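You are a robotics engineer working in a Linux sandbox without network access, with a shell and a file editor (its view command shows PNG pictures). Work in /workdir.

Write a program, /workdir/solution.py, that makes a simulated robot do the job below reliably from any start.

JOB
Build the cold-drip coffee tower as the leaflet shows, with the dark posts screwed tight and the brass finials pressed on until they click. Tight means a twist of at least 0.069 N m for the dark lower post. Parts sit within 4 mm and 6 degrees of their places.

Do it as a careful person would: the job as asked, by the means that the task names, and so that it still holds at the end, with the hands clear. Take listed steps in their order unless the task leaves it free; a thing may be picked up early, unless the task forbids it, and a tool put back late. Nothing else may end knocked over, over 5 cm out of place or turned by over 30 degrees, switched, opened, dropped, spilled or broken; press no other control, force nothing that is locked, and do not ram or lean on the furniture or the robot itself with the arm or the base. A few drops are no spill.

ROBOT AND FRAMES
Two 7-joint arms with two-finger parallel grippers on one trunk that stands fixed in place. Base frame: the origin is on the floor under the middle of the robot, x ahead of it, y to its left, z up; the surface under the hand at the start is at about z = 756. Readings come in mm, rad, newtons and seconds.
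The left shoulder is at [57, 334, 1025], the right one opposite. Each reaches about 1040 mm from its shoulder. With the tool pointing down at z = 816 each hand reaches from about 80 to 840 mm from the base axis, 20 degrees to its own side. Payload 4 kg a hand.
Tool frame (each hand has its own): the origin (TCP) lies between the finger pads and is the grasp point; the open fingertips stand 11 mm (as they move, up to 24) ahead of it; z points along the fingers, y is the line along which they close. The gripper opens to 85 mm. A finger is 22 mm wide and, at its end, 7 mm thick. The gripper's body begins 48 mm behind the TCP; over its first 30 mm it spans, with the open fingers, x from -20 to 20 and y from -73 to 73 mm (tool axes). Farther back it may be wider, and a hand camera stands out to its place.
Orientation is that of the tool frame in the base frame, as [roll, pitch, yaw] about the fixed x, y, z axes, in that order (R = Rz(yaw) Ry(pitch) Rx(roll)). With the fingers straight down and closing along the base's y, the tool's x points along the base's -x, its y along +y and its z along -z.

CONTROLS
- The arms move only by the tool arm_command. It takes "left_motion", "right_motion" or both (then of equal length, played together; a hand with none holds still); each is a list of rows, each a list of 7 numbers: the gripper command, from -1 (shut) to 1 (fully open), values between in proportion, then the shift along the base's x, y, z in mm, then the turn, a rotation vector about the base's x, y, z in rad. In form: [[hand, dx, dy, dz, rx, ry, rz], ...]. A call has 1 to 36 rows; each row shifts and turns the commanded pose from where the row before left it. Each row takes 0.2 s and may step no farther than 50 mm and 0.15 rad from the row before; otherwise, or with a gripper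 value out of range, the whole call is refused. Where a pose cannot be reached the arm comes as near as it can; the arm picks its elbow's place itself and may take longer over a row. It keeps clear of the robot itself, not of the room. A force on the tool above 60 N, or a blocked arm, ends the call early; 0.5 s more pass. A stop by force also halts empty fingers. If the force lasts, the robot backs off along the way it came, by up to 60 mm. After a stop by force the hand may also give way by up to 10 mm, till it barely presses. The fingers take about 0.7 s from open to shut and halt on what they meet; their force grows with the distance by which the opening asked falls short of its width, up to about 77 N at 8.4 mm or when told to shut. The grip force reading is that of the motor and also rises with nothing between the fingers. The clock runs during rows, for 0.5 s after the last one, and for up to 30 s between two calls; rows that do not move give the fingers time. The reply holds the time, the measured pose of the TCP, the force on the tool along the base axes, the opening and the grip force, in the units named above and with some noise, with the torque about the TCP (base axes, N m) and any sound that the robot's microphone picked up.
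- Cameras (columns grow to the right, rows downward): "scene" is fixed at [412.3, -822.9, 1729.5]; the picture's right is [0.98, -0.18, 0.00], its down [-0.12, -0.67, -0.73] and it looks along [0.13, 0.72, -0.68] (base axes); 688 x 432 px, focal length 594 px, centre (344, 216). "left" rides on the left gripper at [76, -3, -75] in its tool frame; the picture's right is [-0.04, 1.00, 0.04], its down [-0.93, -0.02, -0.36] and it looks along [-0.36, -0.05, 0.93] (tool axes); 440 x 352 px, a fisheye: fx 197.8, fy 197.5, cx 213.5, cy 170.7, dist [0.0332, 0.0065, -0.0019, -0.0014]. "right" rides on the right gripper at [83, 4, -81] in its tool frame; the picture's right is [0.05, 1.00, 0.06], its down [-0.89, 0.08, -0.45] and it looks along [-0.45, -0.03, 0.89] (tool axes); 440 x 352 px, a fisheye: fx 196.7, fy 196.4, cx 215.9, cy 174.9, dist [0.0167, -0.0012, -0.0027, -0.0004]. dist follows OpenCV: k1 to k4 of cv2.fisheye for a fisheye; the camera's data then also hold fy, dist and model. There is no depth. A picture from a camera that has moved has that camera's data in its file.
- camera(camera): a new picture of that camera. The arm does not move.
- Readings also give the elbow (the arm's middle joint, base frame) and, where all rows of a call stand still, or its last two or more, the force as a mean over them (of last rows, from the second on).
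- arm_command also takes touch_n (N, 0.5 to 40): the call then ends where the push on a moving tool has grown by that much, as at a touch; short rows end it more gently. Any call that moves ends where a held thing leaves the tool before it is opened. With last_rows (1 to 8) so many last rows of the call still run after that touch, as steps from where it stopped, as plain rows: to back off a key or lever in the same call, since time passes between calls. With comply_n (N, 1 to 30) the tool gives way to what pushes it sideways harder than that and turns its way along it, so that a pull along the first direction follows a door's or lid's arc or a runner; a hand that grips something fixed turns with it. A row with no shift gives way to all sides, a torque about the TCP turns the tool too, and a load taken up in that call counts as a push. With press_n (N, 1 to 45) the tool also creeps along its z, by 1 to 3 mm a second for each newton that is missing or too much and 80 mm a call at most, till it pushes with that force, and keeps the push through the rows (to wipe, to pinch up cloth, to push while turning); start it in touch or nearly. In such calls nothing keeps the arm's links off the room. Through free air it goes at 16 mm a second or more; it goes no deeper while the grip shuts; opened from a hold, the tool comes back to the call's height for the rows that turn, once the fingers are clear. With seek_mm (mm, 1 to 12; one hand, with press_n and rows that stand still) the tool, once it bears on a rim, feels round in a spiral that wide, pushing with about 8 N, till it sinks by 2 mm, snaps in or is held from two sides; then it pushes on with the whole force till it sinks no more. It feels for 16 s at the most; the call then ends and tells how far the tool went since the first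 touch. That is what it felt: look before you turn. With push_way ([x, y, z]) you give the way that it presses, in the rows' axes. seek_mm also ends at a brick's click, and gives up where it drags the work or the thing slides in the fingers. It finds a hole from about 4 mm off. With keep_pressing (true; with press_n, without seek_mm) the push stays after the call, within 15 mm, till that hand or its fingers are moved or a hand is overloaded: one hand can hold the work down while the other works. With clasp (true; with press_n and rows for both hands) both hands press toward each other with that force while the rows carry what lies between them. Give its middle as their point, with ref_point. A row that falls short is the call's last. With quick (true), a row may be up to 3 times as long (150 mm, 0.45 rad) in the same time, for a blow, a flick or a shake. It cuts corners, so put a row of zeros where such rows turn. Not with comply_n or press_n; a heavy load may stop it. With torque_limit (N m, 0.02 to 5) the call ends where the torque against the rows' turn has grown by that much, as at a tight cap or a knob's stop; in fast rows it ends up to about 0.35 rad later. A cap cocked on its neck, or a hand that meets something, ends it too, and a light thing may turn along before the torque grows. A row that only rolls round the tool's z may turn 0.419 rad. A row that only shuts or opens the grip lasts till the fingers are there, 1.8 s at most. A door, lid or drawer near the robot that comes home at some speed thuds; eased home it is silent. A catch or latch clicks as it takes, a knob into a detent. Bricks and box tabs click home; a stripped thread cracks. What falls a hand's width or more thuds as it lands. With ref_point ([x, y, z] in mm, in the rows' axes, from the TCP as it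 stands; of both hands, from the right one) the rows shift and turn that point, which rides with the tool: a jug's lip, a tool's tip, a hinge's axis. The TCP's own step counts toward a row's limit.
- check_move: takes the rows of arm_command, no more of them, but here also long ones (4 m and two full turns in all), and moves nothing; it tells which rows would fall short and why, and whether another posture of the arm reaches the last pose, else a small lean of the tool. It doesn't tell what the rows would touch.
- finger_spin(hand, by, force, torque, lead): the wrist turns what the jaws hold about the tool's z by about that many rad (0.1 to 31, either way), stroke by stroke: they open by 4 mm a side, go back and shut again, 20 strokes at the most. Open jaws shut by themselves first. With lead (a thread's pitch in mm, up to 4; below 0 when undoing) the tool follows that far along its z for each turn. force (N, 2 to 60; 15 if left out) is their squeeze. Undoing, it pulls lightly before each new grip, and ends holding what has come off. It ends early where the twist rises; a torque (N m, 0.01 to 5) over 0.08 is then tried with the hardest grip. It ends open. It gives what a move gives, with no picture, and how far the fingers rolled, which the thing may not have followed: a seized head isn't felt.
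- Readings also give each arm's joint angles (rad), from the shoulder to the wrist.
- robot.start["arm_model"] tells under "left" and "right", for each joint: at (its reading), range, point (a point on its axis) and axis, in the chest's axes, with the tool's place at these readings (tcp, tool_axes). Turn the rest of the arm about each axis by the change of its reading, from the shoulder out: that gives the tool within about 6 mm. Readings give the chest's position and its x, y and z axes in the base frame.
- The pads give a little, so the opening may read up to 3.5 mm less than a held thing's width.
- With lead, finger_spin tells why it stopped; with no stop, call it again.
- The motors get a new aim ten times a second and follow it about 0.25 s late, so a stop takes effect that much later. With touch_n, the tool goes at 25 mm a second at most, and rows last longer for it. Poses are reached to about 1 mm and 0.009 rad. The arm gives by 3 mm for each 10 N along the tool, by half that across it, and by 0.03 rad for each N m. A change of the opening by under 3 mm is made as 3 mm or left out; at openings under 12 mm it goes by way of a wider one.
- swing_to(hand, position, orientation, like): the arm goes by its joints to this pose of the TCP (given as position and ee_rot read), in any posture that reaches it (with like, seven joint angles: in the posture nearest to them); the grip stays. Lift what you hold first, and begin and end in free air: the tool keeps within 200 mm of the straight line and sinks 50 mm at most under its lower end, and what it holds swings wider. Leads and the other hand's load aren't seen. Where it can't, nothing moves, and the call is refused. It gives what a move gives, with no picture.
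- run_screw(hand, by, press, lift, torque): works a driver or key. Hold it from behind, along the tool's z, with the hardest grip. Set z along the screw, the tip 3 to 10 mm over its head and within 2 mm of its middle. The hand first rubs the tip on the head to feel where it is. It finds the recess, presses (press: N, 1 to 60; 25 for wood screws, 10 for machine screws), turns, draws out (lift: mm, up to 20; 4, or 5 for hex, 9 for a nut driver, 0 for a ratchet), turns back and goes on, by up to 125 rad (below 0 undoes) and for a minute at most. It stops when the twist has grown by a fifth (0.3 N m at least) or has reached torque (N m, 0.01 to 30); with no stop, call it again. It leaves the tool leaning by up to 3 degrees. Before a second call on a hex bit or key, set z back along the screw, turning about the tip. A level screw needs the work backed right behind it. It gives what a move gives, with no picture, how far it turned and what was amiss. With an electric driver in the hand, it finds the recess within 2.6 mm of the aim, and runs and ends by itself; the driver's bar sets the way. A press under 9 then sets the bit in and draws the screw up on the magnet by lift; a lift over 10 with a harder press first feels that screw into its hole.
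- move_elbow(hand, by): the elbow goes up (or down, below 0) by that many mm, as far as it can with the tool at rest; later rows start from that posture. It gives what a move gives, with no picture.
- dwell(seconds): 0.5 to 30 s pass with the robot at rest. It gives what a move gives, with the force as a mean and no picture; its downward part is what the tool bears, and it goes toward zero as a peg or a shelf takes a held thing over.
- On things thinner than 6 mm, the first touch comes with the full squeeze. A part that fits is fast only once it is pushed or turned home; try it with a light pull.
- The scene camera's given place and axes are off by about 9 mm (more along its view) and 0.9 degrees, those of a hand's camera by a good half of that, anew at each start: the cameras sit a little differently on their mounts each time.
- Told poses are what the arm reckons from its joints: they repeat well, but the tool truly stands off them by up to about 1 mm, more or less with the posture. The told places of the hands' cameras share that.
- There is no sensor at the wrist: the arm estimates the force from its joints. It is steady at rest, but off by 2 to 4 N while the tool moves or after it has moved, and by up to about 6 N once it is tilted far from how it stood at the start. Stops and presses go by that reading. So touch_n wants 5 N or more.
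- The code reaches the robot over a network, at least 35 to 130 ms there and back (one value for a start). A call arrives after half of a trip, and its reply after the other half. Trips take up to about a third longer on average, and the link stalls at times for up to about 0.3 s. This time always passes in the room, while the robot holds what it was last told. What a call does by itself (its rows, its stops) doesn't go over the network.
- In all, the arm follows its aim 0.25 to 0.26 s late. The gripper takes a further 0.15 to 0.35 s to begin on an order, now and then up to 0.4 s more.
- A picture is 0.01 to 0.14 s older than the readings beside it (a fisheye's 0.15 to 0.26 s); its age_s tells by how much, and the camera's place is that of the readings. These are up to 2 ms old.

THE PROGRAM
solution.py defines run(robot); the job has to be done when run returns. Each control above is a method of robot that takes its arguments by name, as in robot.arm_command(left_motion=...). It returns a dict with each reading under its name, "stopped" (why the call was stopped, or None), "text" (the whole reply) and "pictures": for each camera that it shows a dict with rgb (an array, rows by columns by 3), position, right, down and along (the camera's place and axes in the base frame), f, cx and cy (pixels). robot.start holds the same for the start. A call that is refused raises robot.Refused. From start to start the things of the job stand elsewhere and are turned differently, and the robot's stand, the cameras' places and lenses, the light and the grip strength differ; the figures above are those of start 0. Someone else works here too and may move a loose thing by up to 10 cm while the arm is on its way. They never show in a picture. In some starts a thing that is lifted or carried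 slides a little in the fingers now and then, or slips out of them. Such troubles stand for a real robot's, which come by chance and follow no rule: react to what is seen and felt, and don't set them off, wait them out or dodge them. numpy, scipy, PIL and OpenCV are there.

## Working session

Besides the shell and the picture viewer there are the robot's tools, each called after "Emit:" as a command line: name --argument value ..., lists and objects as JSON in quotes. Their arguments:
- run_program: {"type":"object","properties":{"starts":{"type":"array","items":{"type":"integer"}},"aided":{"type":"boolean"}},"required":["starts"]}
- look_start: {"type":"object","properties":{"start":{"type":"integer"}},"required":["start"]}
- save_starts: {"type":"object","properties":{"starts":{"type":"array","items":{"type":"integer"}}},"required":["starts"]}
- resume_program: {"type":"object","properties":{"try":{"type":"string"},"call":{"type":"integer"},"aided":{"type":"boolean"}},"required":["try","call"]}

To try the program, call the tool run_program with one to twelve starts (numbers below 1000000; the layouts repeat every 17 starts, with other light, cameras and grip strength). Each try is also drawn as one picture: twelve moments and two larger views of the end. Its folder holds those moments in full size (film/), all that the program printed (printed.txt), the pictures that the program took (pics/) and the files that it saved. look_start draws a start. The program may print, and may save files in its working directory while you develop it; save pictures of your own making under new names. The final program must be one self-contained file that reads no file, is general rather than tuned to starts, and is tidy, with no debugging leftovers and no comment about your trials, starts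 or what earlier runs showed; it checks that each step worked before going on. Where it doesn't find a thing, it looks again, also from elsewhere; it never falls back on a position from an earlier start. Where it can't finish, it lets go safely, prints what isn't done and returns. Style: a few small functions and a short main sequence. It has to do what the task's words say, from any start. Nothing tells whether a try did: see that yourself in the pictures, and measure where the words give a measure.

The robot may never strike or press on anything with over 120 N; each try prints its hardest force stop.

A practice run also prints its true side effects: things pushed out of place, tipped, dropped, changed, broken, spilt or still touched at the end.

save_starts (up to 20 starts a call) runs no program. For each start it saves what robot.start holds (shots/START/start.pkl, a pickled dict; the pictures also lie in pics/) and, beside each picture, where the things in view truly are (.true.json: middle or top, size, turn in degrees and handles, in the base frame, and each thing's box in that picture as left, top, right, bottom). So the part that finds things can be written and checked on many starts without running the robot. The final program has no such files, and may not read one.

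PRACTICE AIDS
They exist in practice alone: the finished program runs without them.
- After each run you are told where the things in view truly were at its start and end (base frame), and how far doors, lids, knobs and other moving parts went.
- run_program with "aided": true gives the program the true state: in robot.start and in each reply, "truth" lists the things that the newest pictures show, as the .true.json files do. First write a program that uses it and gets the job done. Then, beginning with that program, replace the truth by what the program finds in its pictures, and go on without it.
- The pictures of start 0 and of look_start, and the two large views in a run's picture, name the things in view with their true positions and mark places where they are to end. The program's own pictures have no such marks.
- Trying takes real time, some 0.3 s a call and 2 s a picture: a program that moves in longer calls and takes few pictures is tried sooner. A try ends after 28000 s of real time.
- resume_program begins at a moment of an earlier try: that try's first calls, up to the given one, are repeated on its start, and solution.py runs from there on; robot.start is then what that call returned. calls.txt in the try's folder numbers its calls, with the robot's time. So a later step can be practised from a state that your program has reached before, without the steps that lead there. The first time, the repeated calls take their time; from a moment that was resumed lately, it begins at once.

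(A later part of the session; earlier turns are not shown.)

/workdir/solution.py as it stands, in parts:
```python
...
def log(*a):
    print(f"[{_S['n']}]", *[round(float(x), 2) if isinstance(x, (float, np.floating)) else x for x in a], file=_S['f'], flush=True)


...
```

```bash
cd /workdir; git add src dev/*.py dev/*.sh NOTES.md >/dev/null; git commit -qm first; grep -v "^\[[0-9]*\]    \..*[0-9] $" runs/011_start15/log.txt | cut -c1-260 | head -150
```

```text
[69] == dark post left 0.08 tilt 0.0
[76] seen [-0.5 -0.4  0. ] 0.63 T[-0.  -0.   0.2]
[81] load [ 2.8  0.1 -2.3] [ 0.2  0.6 -0.1] foot [ 0.1 -3.5  2.3] 0.35 T[-0.  -0.   0.2] T[ 0.1  2.8 -2.2]
[86] load [ 2.   0.3 -2.5] [ 0.2 -0.6  0.1] foot [ 0.1 -1.3  2.5] 0.42 T[ 0.1 -0.2 -0.6] T[ 0.1  1.8 -3.1]
[89] load [ 2.1  0.2 -2.5] [ 0.2 -0.7  0.1] foot [ 0.2 -1.2  2.5] 0.41 T[ 0.1 -0.1 -0.6] T[ 0.   2.  -3.2]
[89] seat [-0.6 -0.2  0. ] 0.17 0.58 T[ 0.3 -0.6  0.2]
[91]    . arm_co l 20r g9 {'touch_n': 7} t187 [540.7 204.5 901.8] F [0.3 0.  1.5] w 16.8 42.0 q3 -0.44 ["stopped in row 15 (left hand): the force on the tool changed by as much as was asked; the commanded pose now lies on the row's line, as far along as the to
[91] gap [ 0.6 -0.3  4.6] [0.3 0.  1.5]
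[95] placed [ 0.4  0.2 -0. ] 0.37 T[ 0.8 -0.8  4.1]
[99]    . finger l  {'by': 31} t259 [541.  204.4 898.1] F [ 1.4 -0.5 -0.6] w 25.2 0.1 q3 -1.0 ['fingers rolled: 16.232', 'strokes: 6']
[100]    . finger l  {'by': 31} t336 [540.8 204.3 896. ] F [0.5 0.2 1.1] w 25.2 0.1 q3 -0.16 ['fingers rolled: 13.247', 'strokes: 7', 'stopped: the twist at the wrist rose to the torque asked for']
[104] screwed T[ 0.8 -0.8  0.1]
[104] == dark post left 0.11 tilt 0.0
[111] seen [-0.3 -0.4  0. ] 0.57 T[-0.5 -0.   0.2]
[116] load [ 0.7  0.1 -0.9] [-0.1  0.   0. ] foot [-0.8 -0.1  0.9] 0.47 T[-0.5  0.   0.1] T[ 0.2  0.3 -0.8]
[121] load [ 2.1  0.  -2. ] [-0.2 -0.6 -0.1] foot [-0.7 -1.2  2. ] 0.48 T[ 0.  -0.1 -0.1] T[ 0.8  1.9 -2.1]
[124] load [ 1.8 -0.  -2. ] [-0.1 -0.7 -0. ] foot [-0.3 -0.8  2. ] 0.45 T[-0.2  0.1 -0.8] T[ 0.4  1.7 -2.8]
[124] seat [ 0.2 -0.5  0. ] -0.82 0.58 T[0.3 0.  0.2]
[126]    . arm_co l 20r g9 {'touch_n': 7} t371 [440.6 245.1 901.6] F [-0.3  1.2  0.9] w 16.8 54.2 q3 -0.48 ["stopped in row 13 (left hand): the force on the tool changed by as much as was asked; the commanded pose now lies on the row's line, as far along as th
[126] gap [-0.4  0.7  4.7] [-0.3  1.2  0.9]
[130] placed [0.1 1.3 0. ] 0.36 T[-0.8  0.6  4.1]
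[134]    . finger l  {'by': 31} t446 [439.7 246.2 898.3] F [1.3 0.2 0.4] w 24.8 0.1 q3 -1.42 ['fingers rolled: 16.581', 'strokes: 6']
[135]    . finger l  {'by': 31} t523 [439.7 247.3 895. ] F [0.4 0.1 0.2] w 25.2 0.0 q3 -0.5 ['fingers rolled: 13.247', 'strokes: 7', 'stopped: the twist at the wrist rose to the torque asked for']
[139] screwed T[-0.8  2.6  0.1]
[139] == dark post right 0.19 tilt 0.0
[148] seen [-0.5 -1.  -0. ] 0.63 T?
[153] load [ 1.5  0.5 -1.3] [ 0.1 -0.6  0.1] foot [-0.3 -0.8  1.3] 0.51 T? T?
[158] load [ 1.4  0.6 -1.7] [ 0.1 -0.6  0. ] foot [-0.3 -0.8  1.7] 0.49 T? T?
[161] load [ 1.9  0.6 -1.9] [ 0.1 -0.9  0.1] foot [-0.1 -0.8  1.9] 0.48 T? T?
[161] seat [-2.4  1.5 -0. ] 0.03 0.59 T[ 0.2 -0.5  0.2]
[163]    . arm_co r 20r g9 {'touch_n': 7} t562 [453.2 138.6 901.9] F [-0.2 -0.5  2.2] w 16.8 54.3 q3 -0.24 ["stopped in row 15 (right hand): the force on the tool changed by as much as was asked; the commanded pose now lies on the row's line, as far along as t
[163] gap [-0.7 -0.7  4.4] [-0.2 -0.5  2.2]
[167] placed [-1.6  0.2 -0. ] 0.39 T?
[172]    . finger l  {'by': 31} t643 [453.3 139.2 897.6] F [0.7 0.6 0.6] w 25.2 0.1 q3 -1.18 ['fingers rolled: 16.232', 'strokes: 6']
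[173]    . finger l  {'by': 31} t720 [454.2 139.  895.6] F [ 0.5  0.3 -0.3] w 25.2 0.0 q3 -0.28 ['fingers rolled: 13.265', 'strokes: 7', 'stopped: the twist at the wrist rose to the torque asked for']
[177] screwed T?
[177] == carafe left 0.39 tilt 15.0
[185] seen [ 0.8 -0.4  0. ] 0.55 T[-1.  -0.3  0.1]
[190] load [0.1 0.  2.1] [ 0.  -0.7 -0.4] foot [-0.9  0.  -2. ] 0.51 T[-2.2 -0.  -3.4] T[-1.7  0.  -1.3]
[196] load [ 0.3 -0.2  1.5] [ 0.  -1.  -0.1] foot [-0.8  0.1 -1.5] 0.44 T[-2.3 -0.7 -3.8]t1 T[-2.2 -0.9 -2.2]t1
[199] load [ 0.3 -0.1  1.3] [ 0.  -0.9 -0.5] foot [-0.6  0.1 -1.4] 0.36 T[-2.1 -0.5 -4.6]t1 T[-2.1 -0.6 -3.2]t1
[199] seat [0.4 1.  0. ] -0.67 0.29 T[-0.7 -0.   0.2]
[201]    . arm_co l 14r g37 {'touch_n': 7} t752 [481.8 197.6 873.1] F [-0.3 -0.3 -1.1] w 44.5 65.3 q3 -0.06 ["stopped in row 10 (left hand): the force on the tool changed by as much as was asked; the commanded pose now lies on the row's line, as far along as t
[201] gap [0.  0.3 3.4] [-0.3 -0.3 -1.1]
[205] placed [-1.1  0.7  0. ] 0.41 T[-1.7 -0.  -0.9]
[205] == funnel right 0.92 tilt 0.0
[214] seen [ 0.1 -0.7 -0. ] 0.67 T[-1.2  0.2  0.2]
[219] load [-0.4  0.2  0.9] [ 0.   0.1 -0. ] foot [-0.4  0.1 -0.9] 0.6 T[-0.4  0.1 -0.1] T[ 0.  -0.1  0.8]
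[224] load [-2.1 -0.   4.9] [ 0.   1.4 -0. ] foot [-0.7 -1.7 -4.9] 0.5 T[-0.3 -1.6 -0.8] T[0.6 0.4 4.1]
[227] load [-0.8  0.1  0.5] [ 0.  -0.8 -0. ] foot [-0.3 -1.  -0.5] 0.48 T[1.1 0.  4.1] T[1.3 0.9 4.6]
[227] seat [-1.1  1.4  0. ] -0.0 0.49 T[-0.6 -1.4 -0.9]
[229] gap [-0.1 -0.  -4.6] [ 0.  -0.8  2.6]
[233] placed [ 1.2  2.4 -0. ] 0.6 T[ 0.8  0.6 -0.9]
[233] == shelf left 0.32 tilt 0.0
[242] seen [0.2 0.4 0. ] 0.52 T[-1.  -0.2 -0.2]
[247] load [ 1.4  0.  -1.2] [ 0.1 -0.2  0.5] foot [0.3 1.3 1.2] 0.5 T[-1.2 -0.1 -0.3] T[-1.5 -1.4 -1.4]
[253] load [ 1.  -0.5 -1.1] [0.2 0.1 0.2] foot [-0.2  1.1  1.1] 0.52 T[-1.2 -0.3 -0.5] T[-1.  -1.4 -1.6]
[256] load [ 0.8 -0.4 -1.4] [0.2 0.  0.4] foot [-0.2  0.9  1.4] 0.53 T[-1.3 -0.4  0.1] T[-1.1 -1.2 -1.2]
[256] seat [ 0.  0. -0.] -0.0 0.0 T[ 0.8 -1.8  0.1]
[258]    . arm_co l 36r g52 {'touch_n': 7} t828 [525.7 185.5 952.2] F [0.5 1.2 1. ] w 58.8 52.1 q3 0.24 ["stopped in row 10 (left hand): the force on the tool changed by as much as was asked; the commanded pose now lies on the row's line, as far along as the t
[258] gap [-0.3 -0.9 34.8] [0.5 1.2 1. ]
[259]    . arm_co l 3r g52 {'press_n': 10, 'seek_mm': 5} t834 [526.3 186.5 915.8] F [-1.1  0.5  0.7] w 58.8 51.8 q3 0.22 ['the left tool went since the first touch: [0.8, 0.6, -36.1]', 'stopped in row 3 (left hand): it sank and bears again, or is held from two
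[259] sought [ 0.3  0.1 -1.6] [-1.1  0.5  0.7]
[263] placed [1.  0.5 0. ] 0.28 T[-0.3  2.  -1.5]
[263] == chamber left 0.06 tilt 0.0
[270] seen [ 0.2 -0.3  0. ] 0.56 T[-0.7  0.   0.1]
[275] load [ 1.   0.6 -1.8] [ 0.1  0.5 -0. ] foot [ 1.1 -1.   1.8] 0.55 T[-0.5 -1.   0.1] T[-1.3 -0.1 -1.7]
[280] load [ 1.5  0.5 -2.3] [ 0.1  0.8 -0. ] foot [ 2.1 -0.2  2.3] 0.6 T[-0.1 -0.7  0. ] T[-1.6 -0.4 -2.3]
[283] load [-0.2  0.1  0.1] [ 0.1  0.1 -0. ] foot [-0.1 -0.1 -0.1] 0.6 T[-1.7 -0.5 -2.2] T[-1.6 -0.3 -2. ]
[283] seat [ 1.1  1.9 -0. ] -1.67 0.5 T[-1.3  0.1 -1.4]
[285]    . arm_co l 25r g48 {'touch_n': 7} t866 [479.9 197.9 966.5] F [0.8 1.1 1.3] w 54.9 51.6 q3 -0.05 ["stopped in row 23 (left hand): the force on the tool changed by as much as was asked; the commanded pose now lies on the row's line, as far along as the 
[285] gap [0.7 0.1 1.9] [0.8 1.1 1.3]
[289] placed [-0.8 -0.5  0. ] 0.46 T[-1.3 -0.9 -0.9]
[289] == filter left 1.55 tilt 0.0
[297] seen [ 0.4 -0.5  0. ] 0.65 T[-1.3 -0.   0.2]
[302] load [ 0.7  0.  -1.7] [ 0. -0. -0.] foot [0.7 0.1 1.7] 0.53 T[-1.4 -0.  -0.1] T[-2.1 -0.2 -1.9]
[308] load [-0.4  0.1 -0.7] [-0.  -0.2 -0. ] foot [ 0.1 -0.6  0.7] 0.53 T[ 0.2 -1.4 -0.6] T[ 0.1 -0.9 -1.4]
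[311] load [ 0.3 -0.  -1. ] [-0.  -0.5 -0. ] foot [-0.  -0.1  1. ] 0.56 T[-0.2 -1.3 -0.2] T[-0.1 -1.6 -1.3]
[311] seat [-0.7  0.8 -0. ] -0.0 0.41 T[-0.6 -1.6 -0.9]
[314]    . arm_co l 36r g6 {'touch_n': 7} t908 [478.9 201.4 999.1] F [0.4 0.3 0.6] w 13.3 55.6 q3 0.25 ["stopped in row 36 (left hand): the force on the tool changed by as much as was asked; the commanded pose now lies on the row's line, as far along as the to
[314] gap [ 0.1  0.5 -0.4] [0.4 0.3 0.6]
[318] placed [0.4 0.6 0. ] 0.48 T[ 0.4 -0.8 -1. ]
[318] == pale post left 0.08 tilt 0.0
[326] seen [-0.1  0.1  0. ] 0.57 T[-0.2 -1.2  0.1]
[331] load [ 0.7 -0.1 -1.8] [-0.1  0.2 -0. ] foot [-0.5 -0.8  1.8] 0.38 T[-0.3 -0.3 -0.1] T[-0.   0.3 -1.8]
[336] load [ 2.   0.6 -2.8] [-0.  -0.4 -0. ] foot [ 1.6 -0.3  2.8] 0.52 T[ 0.3 -1.2 -0.1] T[-1.8 -0.9 -2.9]
[339] load [-0.   0.1  0.3] [0. 0. 0.] foot [ 0.1 -0.1 -0.3] 0.56 T[-2.3 -0.4 -3.7] T[-2.3 -0.3 -3.4]
[339] seat [ 1.6  0.4 -0. ] -1.68 0.37 T[-0.9 -2.2  0.1]
[341]    . arm_co l 30r g9 {'touch_n': 7} t949 [ 540.7  204.4 1012. ] F [ 0.6 -1.5  1.9] w 16.8 43.6 q3 -0.02 ["stopped in row 29 (left hand): the force on the tool changed by as much as was asked; the commanded pose now lies on the row's line, as far along as
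[341] gap [ 0.9 -0.8  1.2] [ 0.6 -1.5  1.9]
[345] placed [-0.5 -2.   0. ] 0.53 T[-1.5 -2.4 -2. ]
[345] == pale post left 0.08 tilt 0.0
[353] seen [-0.8 -0.6  0. ] 0.52 T[-0.2  0.   0.2]
[358] load [ 1.5 -0.4 -2. ] [-0.  0.  0.] foot [ 1.5 -0.4  2. ] 0.44 T[-0.1  0.1  0.2] T[-1.5  0.5 -1.8]
[364] load [ 1.1  0.2 -1.4] [ 0.   0.1 -0. ] foot [ 0.6 -1.   1.4] 0.45 T[ 0.2 -0.8  0.1] T[-0.2  0.2 -1.4]
[367] load [ 1.1 -0.2 -1.9] [ 0.1  0.2 -0. ] foot [ 1.1 -0.9  1.9] 0.46 T[ 0.3 -0.5  0.1] T[-0.5  0.3 -1.9]
[367] seat [ 1.5  2.6 -0. ] -1.58 0.52 T[ 0.4 -1.6  0.2]
[369]    . arm_co l 30r g9 {'touch_n': 7} t988 [ 442.4  248.  1013.1] F [0.8 2.1 2.3] w 16.8 54.8 q3 -0.2 ["stopped in row 30 (left hand): the force on the tool changed by as much as was asked; the commanded pose now lies on the row's line, as far along as the
[369] gap [ 0.   0.4 -1.8] [0.8 2.1 2.3]
[373] placed [1.  0.7 0. ] 0.52 T[ 0.9  1.6 -2. ]
[373] == pale post left 0.15 tilt 0.0
[380] seen [ 0.2 -0.1  0. ] 0.54 T[-0.4 -0.5  0.2]
[385] load [ 1.2  0.2 -2.1] [ 0.2 -0.2  0.1] foot [-0.8 -0.5  2.1] 0.5 T[-0.4 -0.5  0.2] T[ 0.7 -0.1 -1.9]
[390] load [ 1.6  0.  -2.4] [ 0.2 -0.   0. ] foot [-0.7 -1.5  2.4] 0.52 T[ 0.3 -1.2  0.3] T[ 1.1  0.2 -2.1]
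[393] load [ 2.3 -0.2 -2.6] [ 0.2 -0.3  0.1] foot [-0.7 -1.9  2.6] 0.53 T[-0.5 -1.3 -0.1] T[ 0.6  0.8 -2.7]
[393] seat [-1.2  0.9 -0. ] -0.47 0.47 T[ 1.4 -2.   0.1]
[395]    . arm_co l 30r g9 {'touch_n': 7} t1020 [ 456.3  141.3 1040.2] F [0.6 1.5 0.9] w 16.8 55.2 q3 -0.51 ["stopped in row 5 (left hand): the force on the tool changed by as much as was asked; the commanded pose now lies on the row's line, as far along as th
[395] gap [-0.1 -0.  29.3] [0.6 1.5 0.9]
[396]    . arm_co l 3r g9 {'press_n': 10, 'seek_mm': 5} t1030 [ 452.2  140.2 1011.4] F [1.9 0.9 1.3] w 16.4 54.1 q3 -0.52 ['the left tool went since the first touch: [-4.1, -0.9, -28.8]', 'stopped in row 3 (left hand): it sank and bears again, or is held from 
[396] sought [-4.2 -1.1  0.5] [1.9 0.9 1.3]
[400] placed [-0.2  0.2  0. ] 0.11 T[-2.  2. -2.]
[400] == shelf left 0.42 tilt 0.0
[408] seen [-0.1  0.5  0. ] 0.53 T[ 0.3 -0.4 -0.2]
[413] load [ 0.7  0.2 -0.6] [0.  0.1 0.9] foot [-0.1  0.7  0.6] 0.49 T[-0.9 -0.4 -0.7] T[-0.7 -1.2 -1.2]
[419] load [ 0.9  0.1 -0.6] [ 0.1 -0.2  0.1] foot [-0.4 -0.8  0.6] 0.53 T[ 0.5 -0.8 -0.8] T[ 0.9 -0.  -1.4]
[422] load [ 1.3 -0.2 -0.6] [ 0.1 -0.2  0.1] foot [-0.2 -1.3  0.6] 0.52 T[ 0.4 -1.2 -0.9] T[ 0.7  0.1 -1.5]
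[422] seat [-1.1 -1.1 -0. ] 0.09 0.18 T[-0.4 -1.3 -2. ]
[424]    . arm_co l 24r g52 {'touch_n': 7} t1068 [ 433.7  211.6 1054.1] F [-0.6  0.8  0. ] w 58.8 52.0 q3 -0.4 ["stopped in row 9 (left hand): the force on the tool changed by as much as was asked; the commanded pose now lies on the row's line, as far along as
[424] gap [ 0.3 -0.2 17.3] [-0.6  0.8  0. ]
[425]    . arm_co l 3r g52 {'press_n': 10, 'seek_mm': 5} t1080 [ 433.6  215.7 1047.1] F [0.4 0.8 0.3] w 59.1 52.1 q3 -0.4 ['the left tool went since the first touch: [-0.3, 4.3, -7.0]', 'stopped in row 3 (left hand): it sank and bears again, or is held from tw
[425] sought [ 0.2  3.9 10.3] [0.4 0.8 0.3]
[429] placed [ 0.4  1.6 -0. ] 0.38 T[ 0.9  2.1 -2.6]
[429] == finial left 2.03 tilt 0.0
[436] seen [-0.5 -0.9  0. ] 0.64 T[-0.5  0.1  0.2]
[441] load [ 1.1  0.3 -1.9] [-0.   0.6  0. ] foot [-0.5 -1.2  1.9] 0.4 T[-1.3  0.1  0.2] T[-0.8  1.2 -1.7]
[447] load [ 2.1  0.2 -3.2] [-0.   3.1  0. ] foot [2.7 0.6 3.2] 0.35 T[-0.  -0.9 -0.1]t1 T[-2.1 -1.3 -3.4]t1
[450] load [ 2.6  0.2 -3.5] [-0.   3.1  0. ] foot [3.1 0.8 3.6] 0.4 T[ 0.1 -1.  -1. ]t1 T[-2.5 -1.6 -4.6]t1
[450] seat [ 0.3 -1.5 -0. ] -2.01 0.38 T[-1.8 -0.8 -2. ]
[452]    . arm_co l 15r g12 {'touch_n': 7} t1115 [ 541.5  202.6 1057.9] F [0.8 0.5 1.6] w 19.6 52.6 q3 0.09 ["stopped in row 15 (left hand): the force on the tool changed by as much as was asked; the commanded pose now lies on the row's line, as far along as t
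[452] gap [ 0.8 -0.4 -0.9] [0.8 0.5 1.6]
[454]    . arm_co l 15r g0 {'press_n': 42} t1119 [ 542.4  203.  1050.3] F [-3.2  3.2 41.4] w 19.6 52.3 q3 0.09 ['heard: snap']
[454] pressed [ 1.7  0.  -8.5] [-3.2  3.2 41.4]
[458] placed [ 1.5 -0.2 -0. ] 0.44 T[-0.2 -0.5 -2.1]
[458] == finial left 2.06 tilt 0.0
[466] seen [ 0.2 -1.   0. ] 0.63 T[-0.9 -0.5  0.2]
[471] load [ 2.   0.1 -3.2] [ 0.   1.6 -0. ] foot [ 2.3 -0.5  3.2] 0.43 T[-0.8 -0.6  0.2] T[-2.7 -0.2 -3. ]
[477] load [-0.   0.2 -0.1] [ 0.  -1.4 -0. ] foot [0.  0.4 0.1] 0.34 T[ 1.1  1.8 -3.6]t2 T[ 1.2  1.7 -3.7]t2
[480] load [-0.1  0.1  0.1] [ 0.  -2.3  0. ] foot [ 0.2  0.6 -0.1] 0.4 T[ 1.1  2.1 -3.3]t2 T[ 1.1  1.9 -3.2]t2
[480] seat [-1.8  0.9 -0. ] 0.85 0.3 T[-0.3 -4.8 -2. ]
[482]    . arm_co l 16r g12 {'touch_n': 7} t1155 [ 439.8  247.  1058. ] F [2.2 1.4 2.1] w 19.6 52.4 q3 -0.68 ["stopped in row 13 (left hand): the force on the tool changed by as much as was asked; the commanded pose now lies on the row's line, as far along as 
[482] gap [ 0.2 -0.1  2.3] [2.2 1.4 2.1]
[484]    . arm_co l 15r g0 {'press_n': 42} t1159 [ 442.1  247.  1050.5] F [-0.8  3.6 39.9] w 19.6 52.2 q3 -0.68 ['heard: snap']
[484] pressed [ 2.5 -0.1 -5.2] [-0.8  3.6 39.9]
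[488] placed [ 0.1 -0.1  0. ] 0.22 T[ 4.2  2.3 -2.1]
[488] == finial left 2.85 tilt 15.0
[496] seen [-0.4 -0.4  0. ] 0.66 T?
[501] load [ 0.3 -0.2 -0. ] [0.  2.2 0. ] foot [ 0.7 -0.1  0.1] 0.37 T? T?
[507] load [ 0.6 -0.2 -0.2] [-0.   4.1  0. ] foot [ 0.2 -1.3  0.4] 0.38 T? T?
[510] load [ 0.7 -0.2 -0.8] [0.  3.9 0.1] foot [ 0.2 -1.2  0.9] 0.43 T? T?
[510] seat [-1.9  2.3 -0. ] -1.19 0.5 T[-1.  -2.9 -2. ]bash: git: command not found
bash: git: command not found
```

View /workdir/runs/011_start15/film.png

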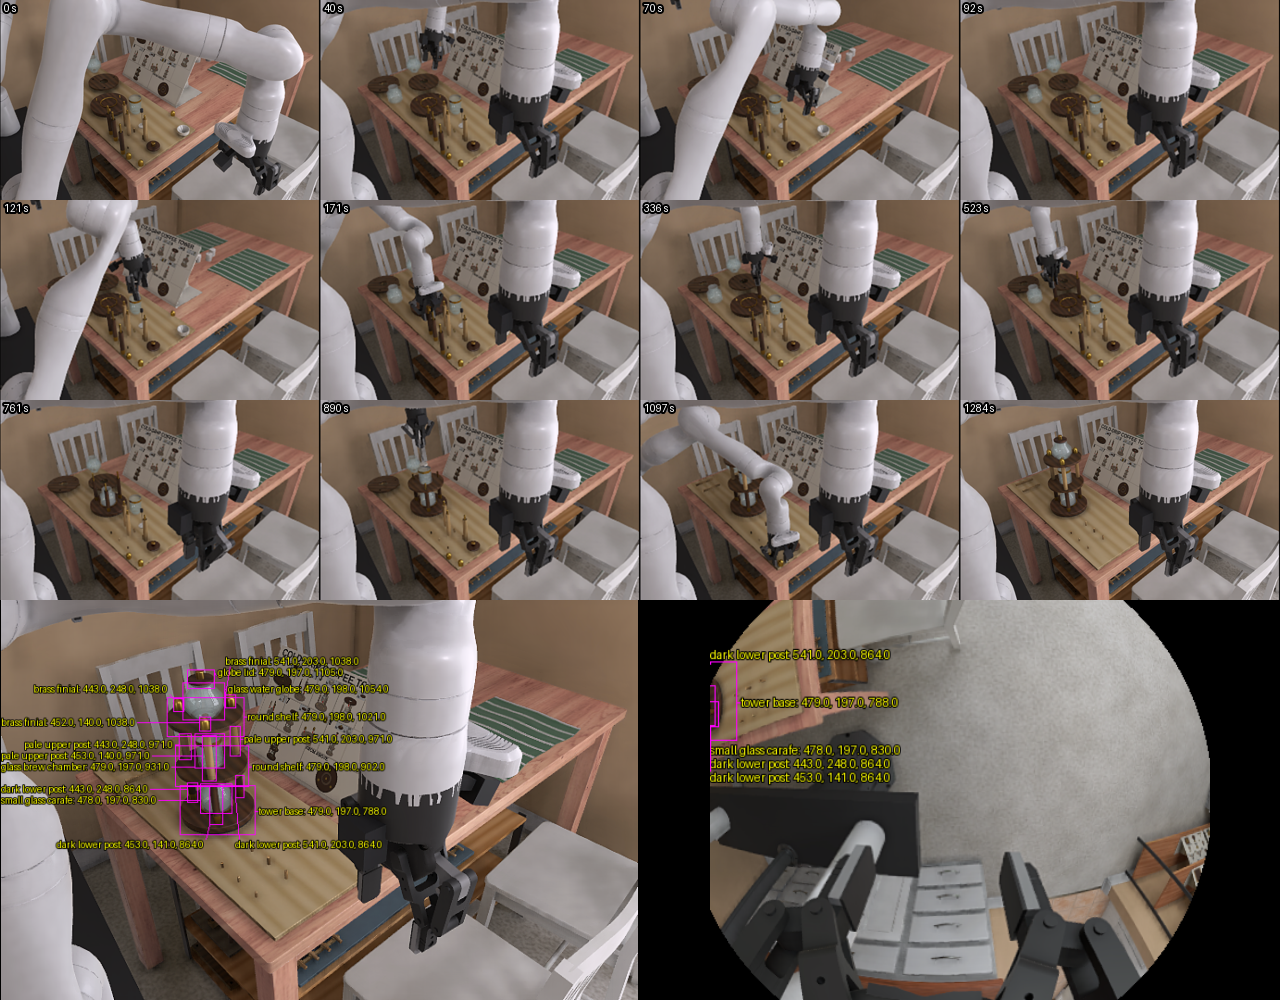

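```bash
cd /workdir; cat > dev/lg.sh <<'EOF'
#!/bin/bash
# lg.sh run [all]: condensed log
if [ -z "$2" ]; then grep -v "^\[[0-9]*\]    \..*[0-9] $" runs/$1/log.txt; else cat runs/$1/log.txt; fi | sed -E "s/stopped in row ([0-9]+) \((left|right) hand\): /stop\1 /; s/the force on the tool changed by as much as was asked; the commanded pose now lies on the row's line, as far along as the tool got/TOUCH/; s/the (left|right) tool went since the first touch/went/; s/arm_co //; s/ +/ /g; s/q3 -?[0-9.]+ //; s/'//g" | cut -c1-250
EOF
chmod +x dev/lg.sh; dev/lg.sh 011_start15 | tail -24 | grep -v load; ls -l --time-style=full-iso solution.py runs/011_start1?/film.png | cut -c30-; dev/lg.sh 011_start13 | grep -v "seen\|load.*foot \[ *-\?[012]\.[0-9]* *-\?[012]\.[0-9]* *-\?[012]\.[0-9 ]*\]" | head -75
```

```text
[512] . l 16r g12 {touch_n: 7} t1197 [ 455. 141.6 1057.6] F [ 0.6 -0.1 1.2] w 19.6 51.6 ["stop15 TOUCH"]
[512] gap [ 0.1 -0.3 0.5] [ 0.6 -0.1 1.2]
[514] . l 15r g0 {press_n: 42} t1201 [ 455.4 140.1 1052.2] F [-4.6 1.9 41.5] w 19.6 52.1 [heard: snap]
[514] pressed [ 0.5 -1.8 -4.9] [-4.6 1.9 41.5]
[518] placed [-1.6 0.4 0. ] 0.36 T?
[518] == globe left 0.16 tilt 0.0
[526] seen [-0.8 -0.1 0. ] 0.43 T[ 0.2 -1. 0.1]
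[540] seat [ 0.2 3.5 -0. ] 0.0 0.54 T[ 0.6 -0.4 -2.6]
[542] . l 22r g43 {touch_n: 7} t1242 [ 479.7 199.2 1102.9] F [ 0.1 -0.3 0.4] w 49.7 51.5 ["stop22 TOUCH"]
[542] gap [-0.3 -0.5 -1.6] [ 0.1 -0.3 0.4]
[546] placed [-1.3 -1.4 -0. ] 0.58 T[ 0.5 -0.5 -4.1]
[546] == lid left 0.83 tilt 0.0
[553] seen [ 0.5 -0.9 0. ] 0.62 T[-0.7 0.1 0.2]
[567] seat [-0.2 1.2 0. ] 0.0 0.58 T[ 0.7 -1.8 -4.1]
[569] . l 15r g9 {touch_n: 7} t1277 [ 477.7 201.3 1132.1] F [ 1. -0.5 1.1] w 16.8 45.5 ["stop15 TOUCH"]
[569] gap [-0.3 0.2 -2.9] [ 1. -0.5 1.1]
[573] placed [-0.3 2. -0. ] 0.44 T[-0.1 -0.2 -4.7]
[574] cpu 50.6
012 1970-01-01 00:00:00.000000000 +0000 runs/011_start13/film.png
371 1970-01-01 00:00:00.000000000 +0000 runs/011_start15/film.png
899 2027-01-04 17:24:14.878577769 +0000 solution.py
[70] == dark post right 0.22 tilt 0.0
[87] load [ 2.1 0.2 -3.6] [ 0. -0.8 0. ] foot [ 0.2 -1.1 3.6] 0.49 T[0.3 0.2 0.5] T[-0.1 2.2 -3.1]
[90] seat [-0.1 1.7 0. ] 0.57 0.61 T[-0.1 -0.6 0.6]
[92] . r 20r g10 {touch_n: 7} t203 [547.6 27.2 913.3] F [ 0.1 -0.8 1.1] w 17.3 56.5 ["stop6 TOUCH"]
[92] gap [ 0.1 0.6 16.6] [ 0.1 -0.8 1.1]
[93] . r 3r g10 {press_n: 10, seek_mm: 5} t211 [548.3 22.2 902.5] F [-1.8 -0.3 -0.2] w 16.8 43.4 [went: [0.7, -4.8, -10.8], stop3 it sank and bears again, or is held from two sides; the commanded pose is now the measured one]
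[93] sought [ 0.8 -4.4 5.8] [-1.8 -0.3 -0.2]
[97] placed [-0.6 -0.6 0. ] 0.43 T[-0.3 -2.1 3.3]
[101] . finger r {by: 31} t284 [548.2 22.4 902.5] F [-0.7 0.3 -1.5] w 25.2 0.1 [fingers rolled: 15.708, strokes: 6]
[102] . finger r {by: 31} t323 [548.1 22.6 901.3] F [-2. -1. -2.7] w 25.2 0.1 [fingers rolled: 5.62, strokes: 4, stopped: the twist at the wrist rose to the torque asked for]
[106] screwed T[-0.3 -2.1 0.3]
[106] == dark post right 0.28 tilt 0.0
[126] seat [ 0.5 -0.4 0. ] -0.42 0.62 T[-0.4 1. 0.6]
[128] . r 20r g10 {touch_n: 7} t364 [466. 95. 903.4] F [-2.3 0.6 0.8] w 17.3 57.6 ["stop17 TOUCH"]
[128] gap [-0.3 1. 3.6] [-2.3 0.6 0.8]
[132] placed [ 0.4 0.5 -0. ] 0.36 T[-0.2 1.1 3.3]
[137] . finger l {by: 31} t444 [465.6 96.1 901.6] F [-0.4 -2.4 1. ] w 25.2 0.0 [fingers rolled: 16.232, strokes: 6]
[138] . finger l {by: 31} t482 [466.8 95.5 900.1] F [-0.5 -3.6 0.2] w 25.2 0.2 [fingers rolled: 5.166, strokes: 4, stopped: the twist at the wrist rose to the torque asked for]
[142] screwed T[-0.2 1.1 0.3]
[142] == dark post right 0.34 tilt 15.0
[164] seat [-0.1 0.4 -0. ] 0.02 0.6 T[-0.2 0. 0.7]
[166] . r 20r g10 {touch_n: 7} t522 [444.9 -14.1 903.4] F [-1.6 -0.5 -1.2] w 17.3 56.3 ["stop15 TOUCH"]
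[166] gap [-0.9 0.2 3.7] [-1.6 -0.5 -1.2]
[170] placed [-1.4 0.4 0. ] 0.41 T?
[174] . finger r {by: 31} t596 [444.2 -12.2 903.6] F [-0.4 -1.8 -1.2] w 25.2 0.0 [fingers rolled: 16.057, strokes: 6]
[175] . finger r {by: 31} t635 [443.5 -12.8 902.6] F [-0.3 -0.4 -1.9] w 25.2 0.0 [fingers rolled: 5.166, strokes: 4, stopped: the twist at the wrist rose to the torque asked for]
[179] screwed T?
[179] == carafe left 0.26 tilt 0.0
[202] seat [-0.4 -0.1 0. ] 0.3 0.36 T[0.1 0.5 0.6]
[204] . l 14r g37 {touch_n: 7} t675 [486.6 33.7 880.1] F [-1.5 -2.5 0.7] w 44.9 56.5 ["stop14 TOUCH"]
[204] gap [ 0.3 -1.1 0.3] [-1.5 -2.5 0.7]
[208] placed [0.4 0.3 0. ] 0.57 T[1.1 1.5 0.3]
[208] == funnel right 1.33 tilt 0.0
[230] seat [1.4 0.9 0. ] -0.0 0.47 T[-0.3 0.7 0.3]
[232] . r 18r g45 {touch_n: 7} t715 [488.5 36.1 899. ] F [-1. 0.7 -0.4] w 51.1 42.0 ["stop17 TOUCH"]
[232] gap [0.4 0.8 0.1] [-1. 0.7 -0.4]
[236] placed [ 0.2 0.2 -0. ] 0.59 T[ 0.2 0.6 -0.8]
[236] == shelf left 0.29 tilt 0.0
[259] seat [ 1.8 -4.4 0. ] -0.0 0.47 T[-2.1 2.3 0.3]
[261] . l 36r g52 {touch_n: 7} t755 [525.3 61. 958.7] F [ 0. -0.9 0.7] w 59.5 55.7 ["stop8 TOUCH"]
[261] gap [-0.1 -0.1 36.9] [ 0. -0.9 0.7]
[262] . l 3r g52 {press_n: 10, seek_mm: 5} t768 [526.7 65.1 937.6] F [ 0.8 -2.7 -0.4] w 59.5 55.0 [went: [1.3, 4.3, -21.1], stop3 it sank and bears again, or is held from two sides; the commanded pose is now the measured one]
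[262] sought [ 1.3 4. 15.8] [ 0.8 -2.7 -0.4]
[266] placed [ 0.5 -0. 0. ] 0.11 T[-1.1 3.9 25.4]t12
[266] == chamber right 0.08 tilt 0.0
[287] seat [ 0.3 -1.1 0. ] 0.5 0.22 T[-1.4 6. 20.4]t12
[289] . r 28r g49 {touch_n: 7} t804 [487.7 35.7 999.1] F [0.7 1.6 0.4] w 55.7 41.9 ["stop6 TOUCH"]
[289] gap [ 1.1 2.2 27.2] [0.7 1.6 0.4]
[290] . r 3r g49 {press_n: 10, seek_mm: 5} t813 [493.3 44.3 992. ] F [-0.9 -5. 6. ] w 55.7 42.8 [went: [5.9, 8.6, -7.2]]
[290] sought [ 6.7 10.8 20.1] [-0.9 -5. 6. ]
[294] placed [0.4 0.2 0. ] 0.27 T[ 3.4 6.6 20.1]t13
[294] == filter right 1.49 tilt 0.0
[314] . dwell r t841 [ 487.7 30.7 1088.9] F [-1.9 0.9 0.1] w 13.2 55.4 [heard: thud]
[315] seat [-0.1 -0.5 -0. ] -0.0 0.11 T?
[319] gap [-0.2 -0.4 -6.5] [1.2 1.7 0.5]
[323] placed [ 0.6 -1.1 -0. ] 0.19 T[ 0.7 1. -21.4]t1
[323] == pale post right 0.27 tilt 0.0
[344] seat [-0. 0.3 0. ] -0.33 0.18 T[-0.3 -3.4 0.3]
[346] . r 31r g10 {touch_n: 7} t894 [ 548.3 24.1 1047.1] F [-1.6 -0.3 0.6] w 17.3 44.5 ["stop8 TOUCH"]
[346] gap [ 0. 0.6 27.2] [-1.6 -0.3 0.6]
[347] . r 3r g10 {press_n: 10, seek_mm: 5} t899 [ 548.1 21.2 1031.6] F [-1.2 -1.2 0.4] w 16.8 44.2 [went: [0.1, -2.9, -15.7], stop3 it sank and bears again, or is held from two sides; the commanded pose is now the measured one]
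[347] sought [-0.2 -2.3 11.7] [-1.2 -1.2 0.4]
[351] placed [ 0.6 -1.1 0. ] 0.32 T[ 1.6 -0.7 12.4]t2
[351] == pale post right 0.18 tilt 0.0
[373] seat [0.1 1.4 0. ] 0.37 0.19 T[ 3.1 -16.1 0.3]
[375] . r 31r g10 {touch_n: 7} t936 [ 466.2 96.1 1031.9] F [ 0. -0.4 0.6] w 17.3 56.7 ["stop19 TOUCH"]
[375] gap [ 0.2 0. 11.9] [ 0. -0.4 0.6]
[376] . r 3r g10 {press_n: 10, seek_mm: 5} t953 [ 469. 91.7 1020.4] F [4.2 2.4 8.5] w 17.3 57.1 [went: [2.7, -4.1, -11.2]]
[376] sought [ 3. -4.4 0.4] [4.2 2.4 8.5]
[380] placed [0.4 0.5 0. ] 0.17 T?
[380] == pale post right 0.12 tilt 0.0
[400] seat [-0.6 -1.8 0. ] 0.41 0.21 T[ 4.6 -13.1 0.3]
[401] Traceback (most recent call last):
 File "solution.py", line 1127, in run
 _run(_Proxy(robot))
```

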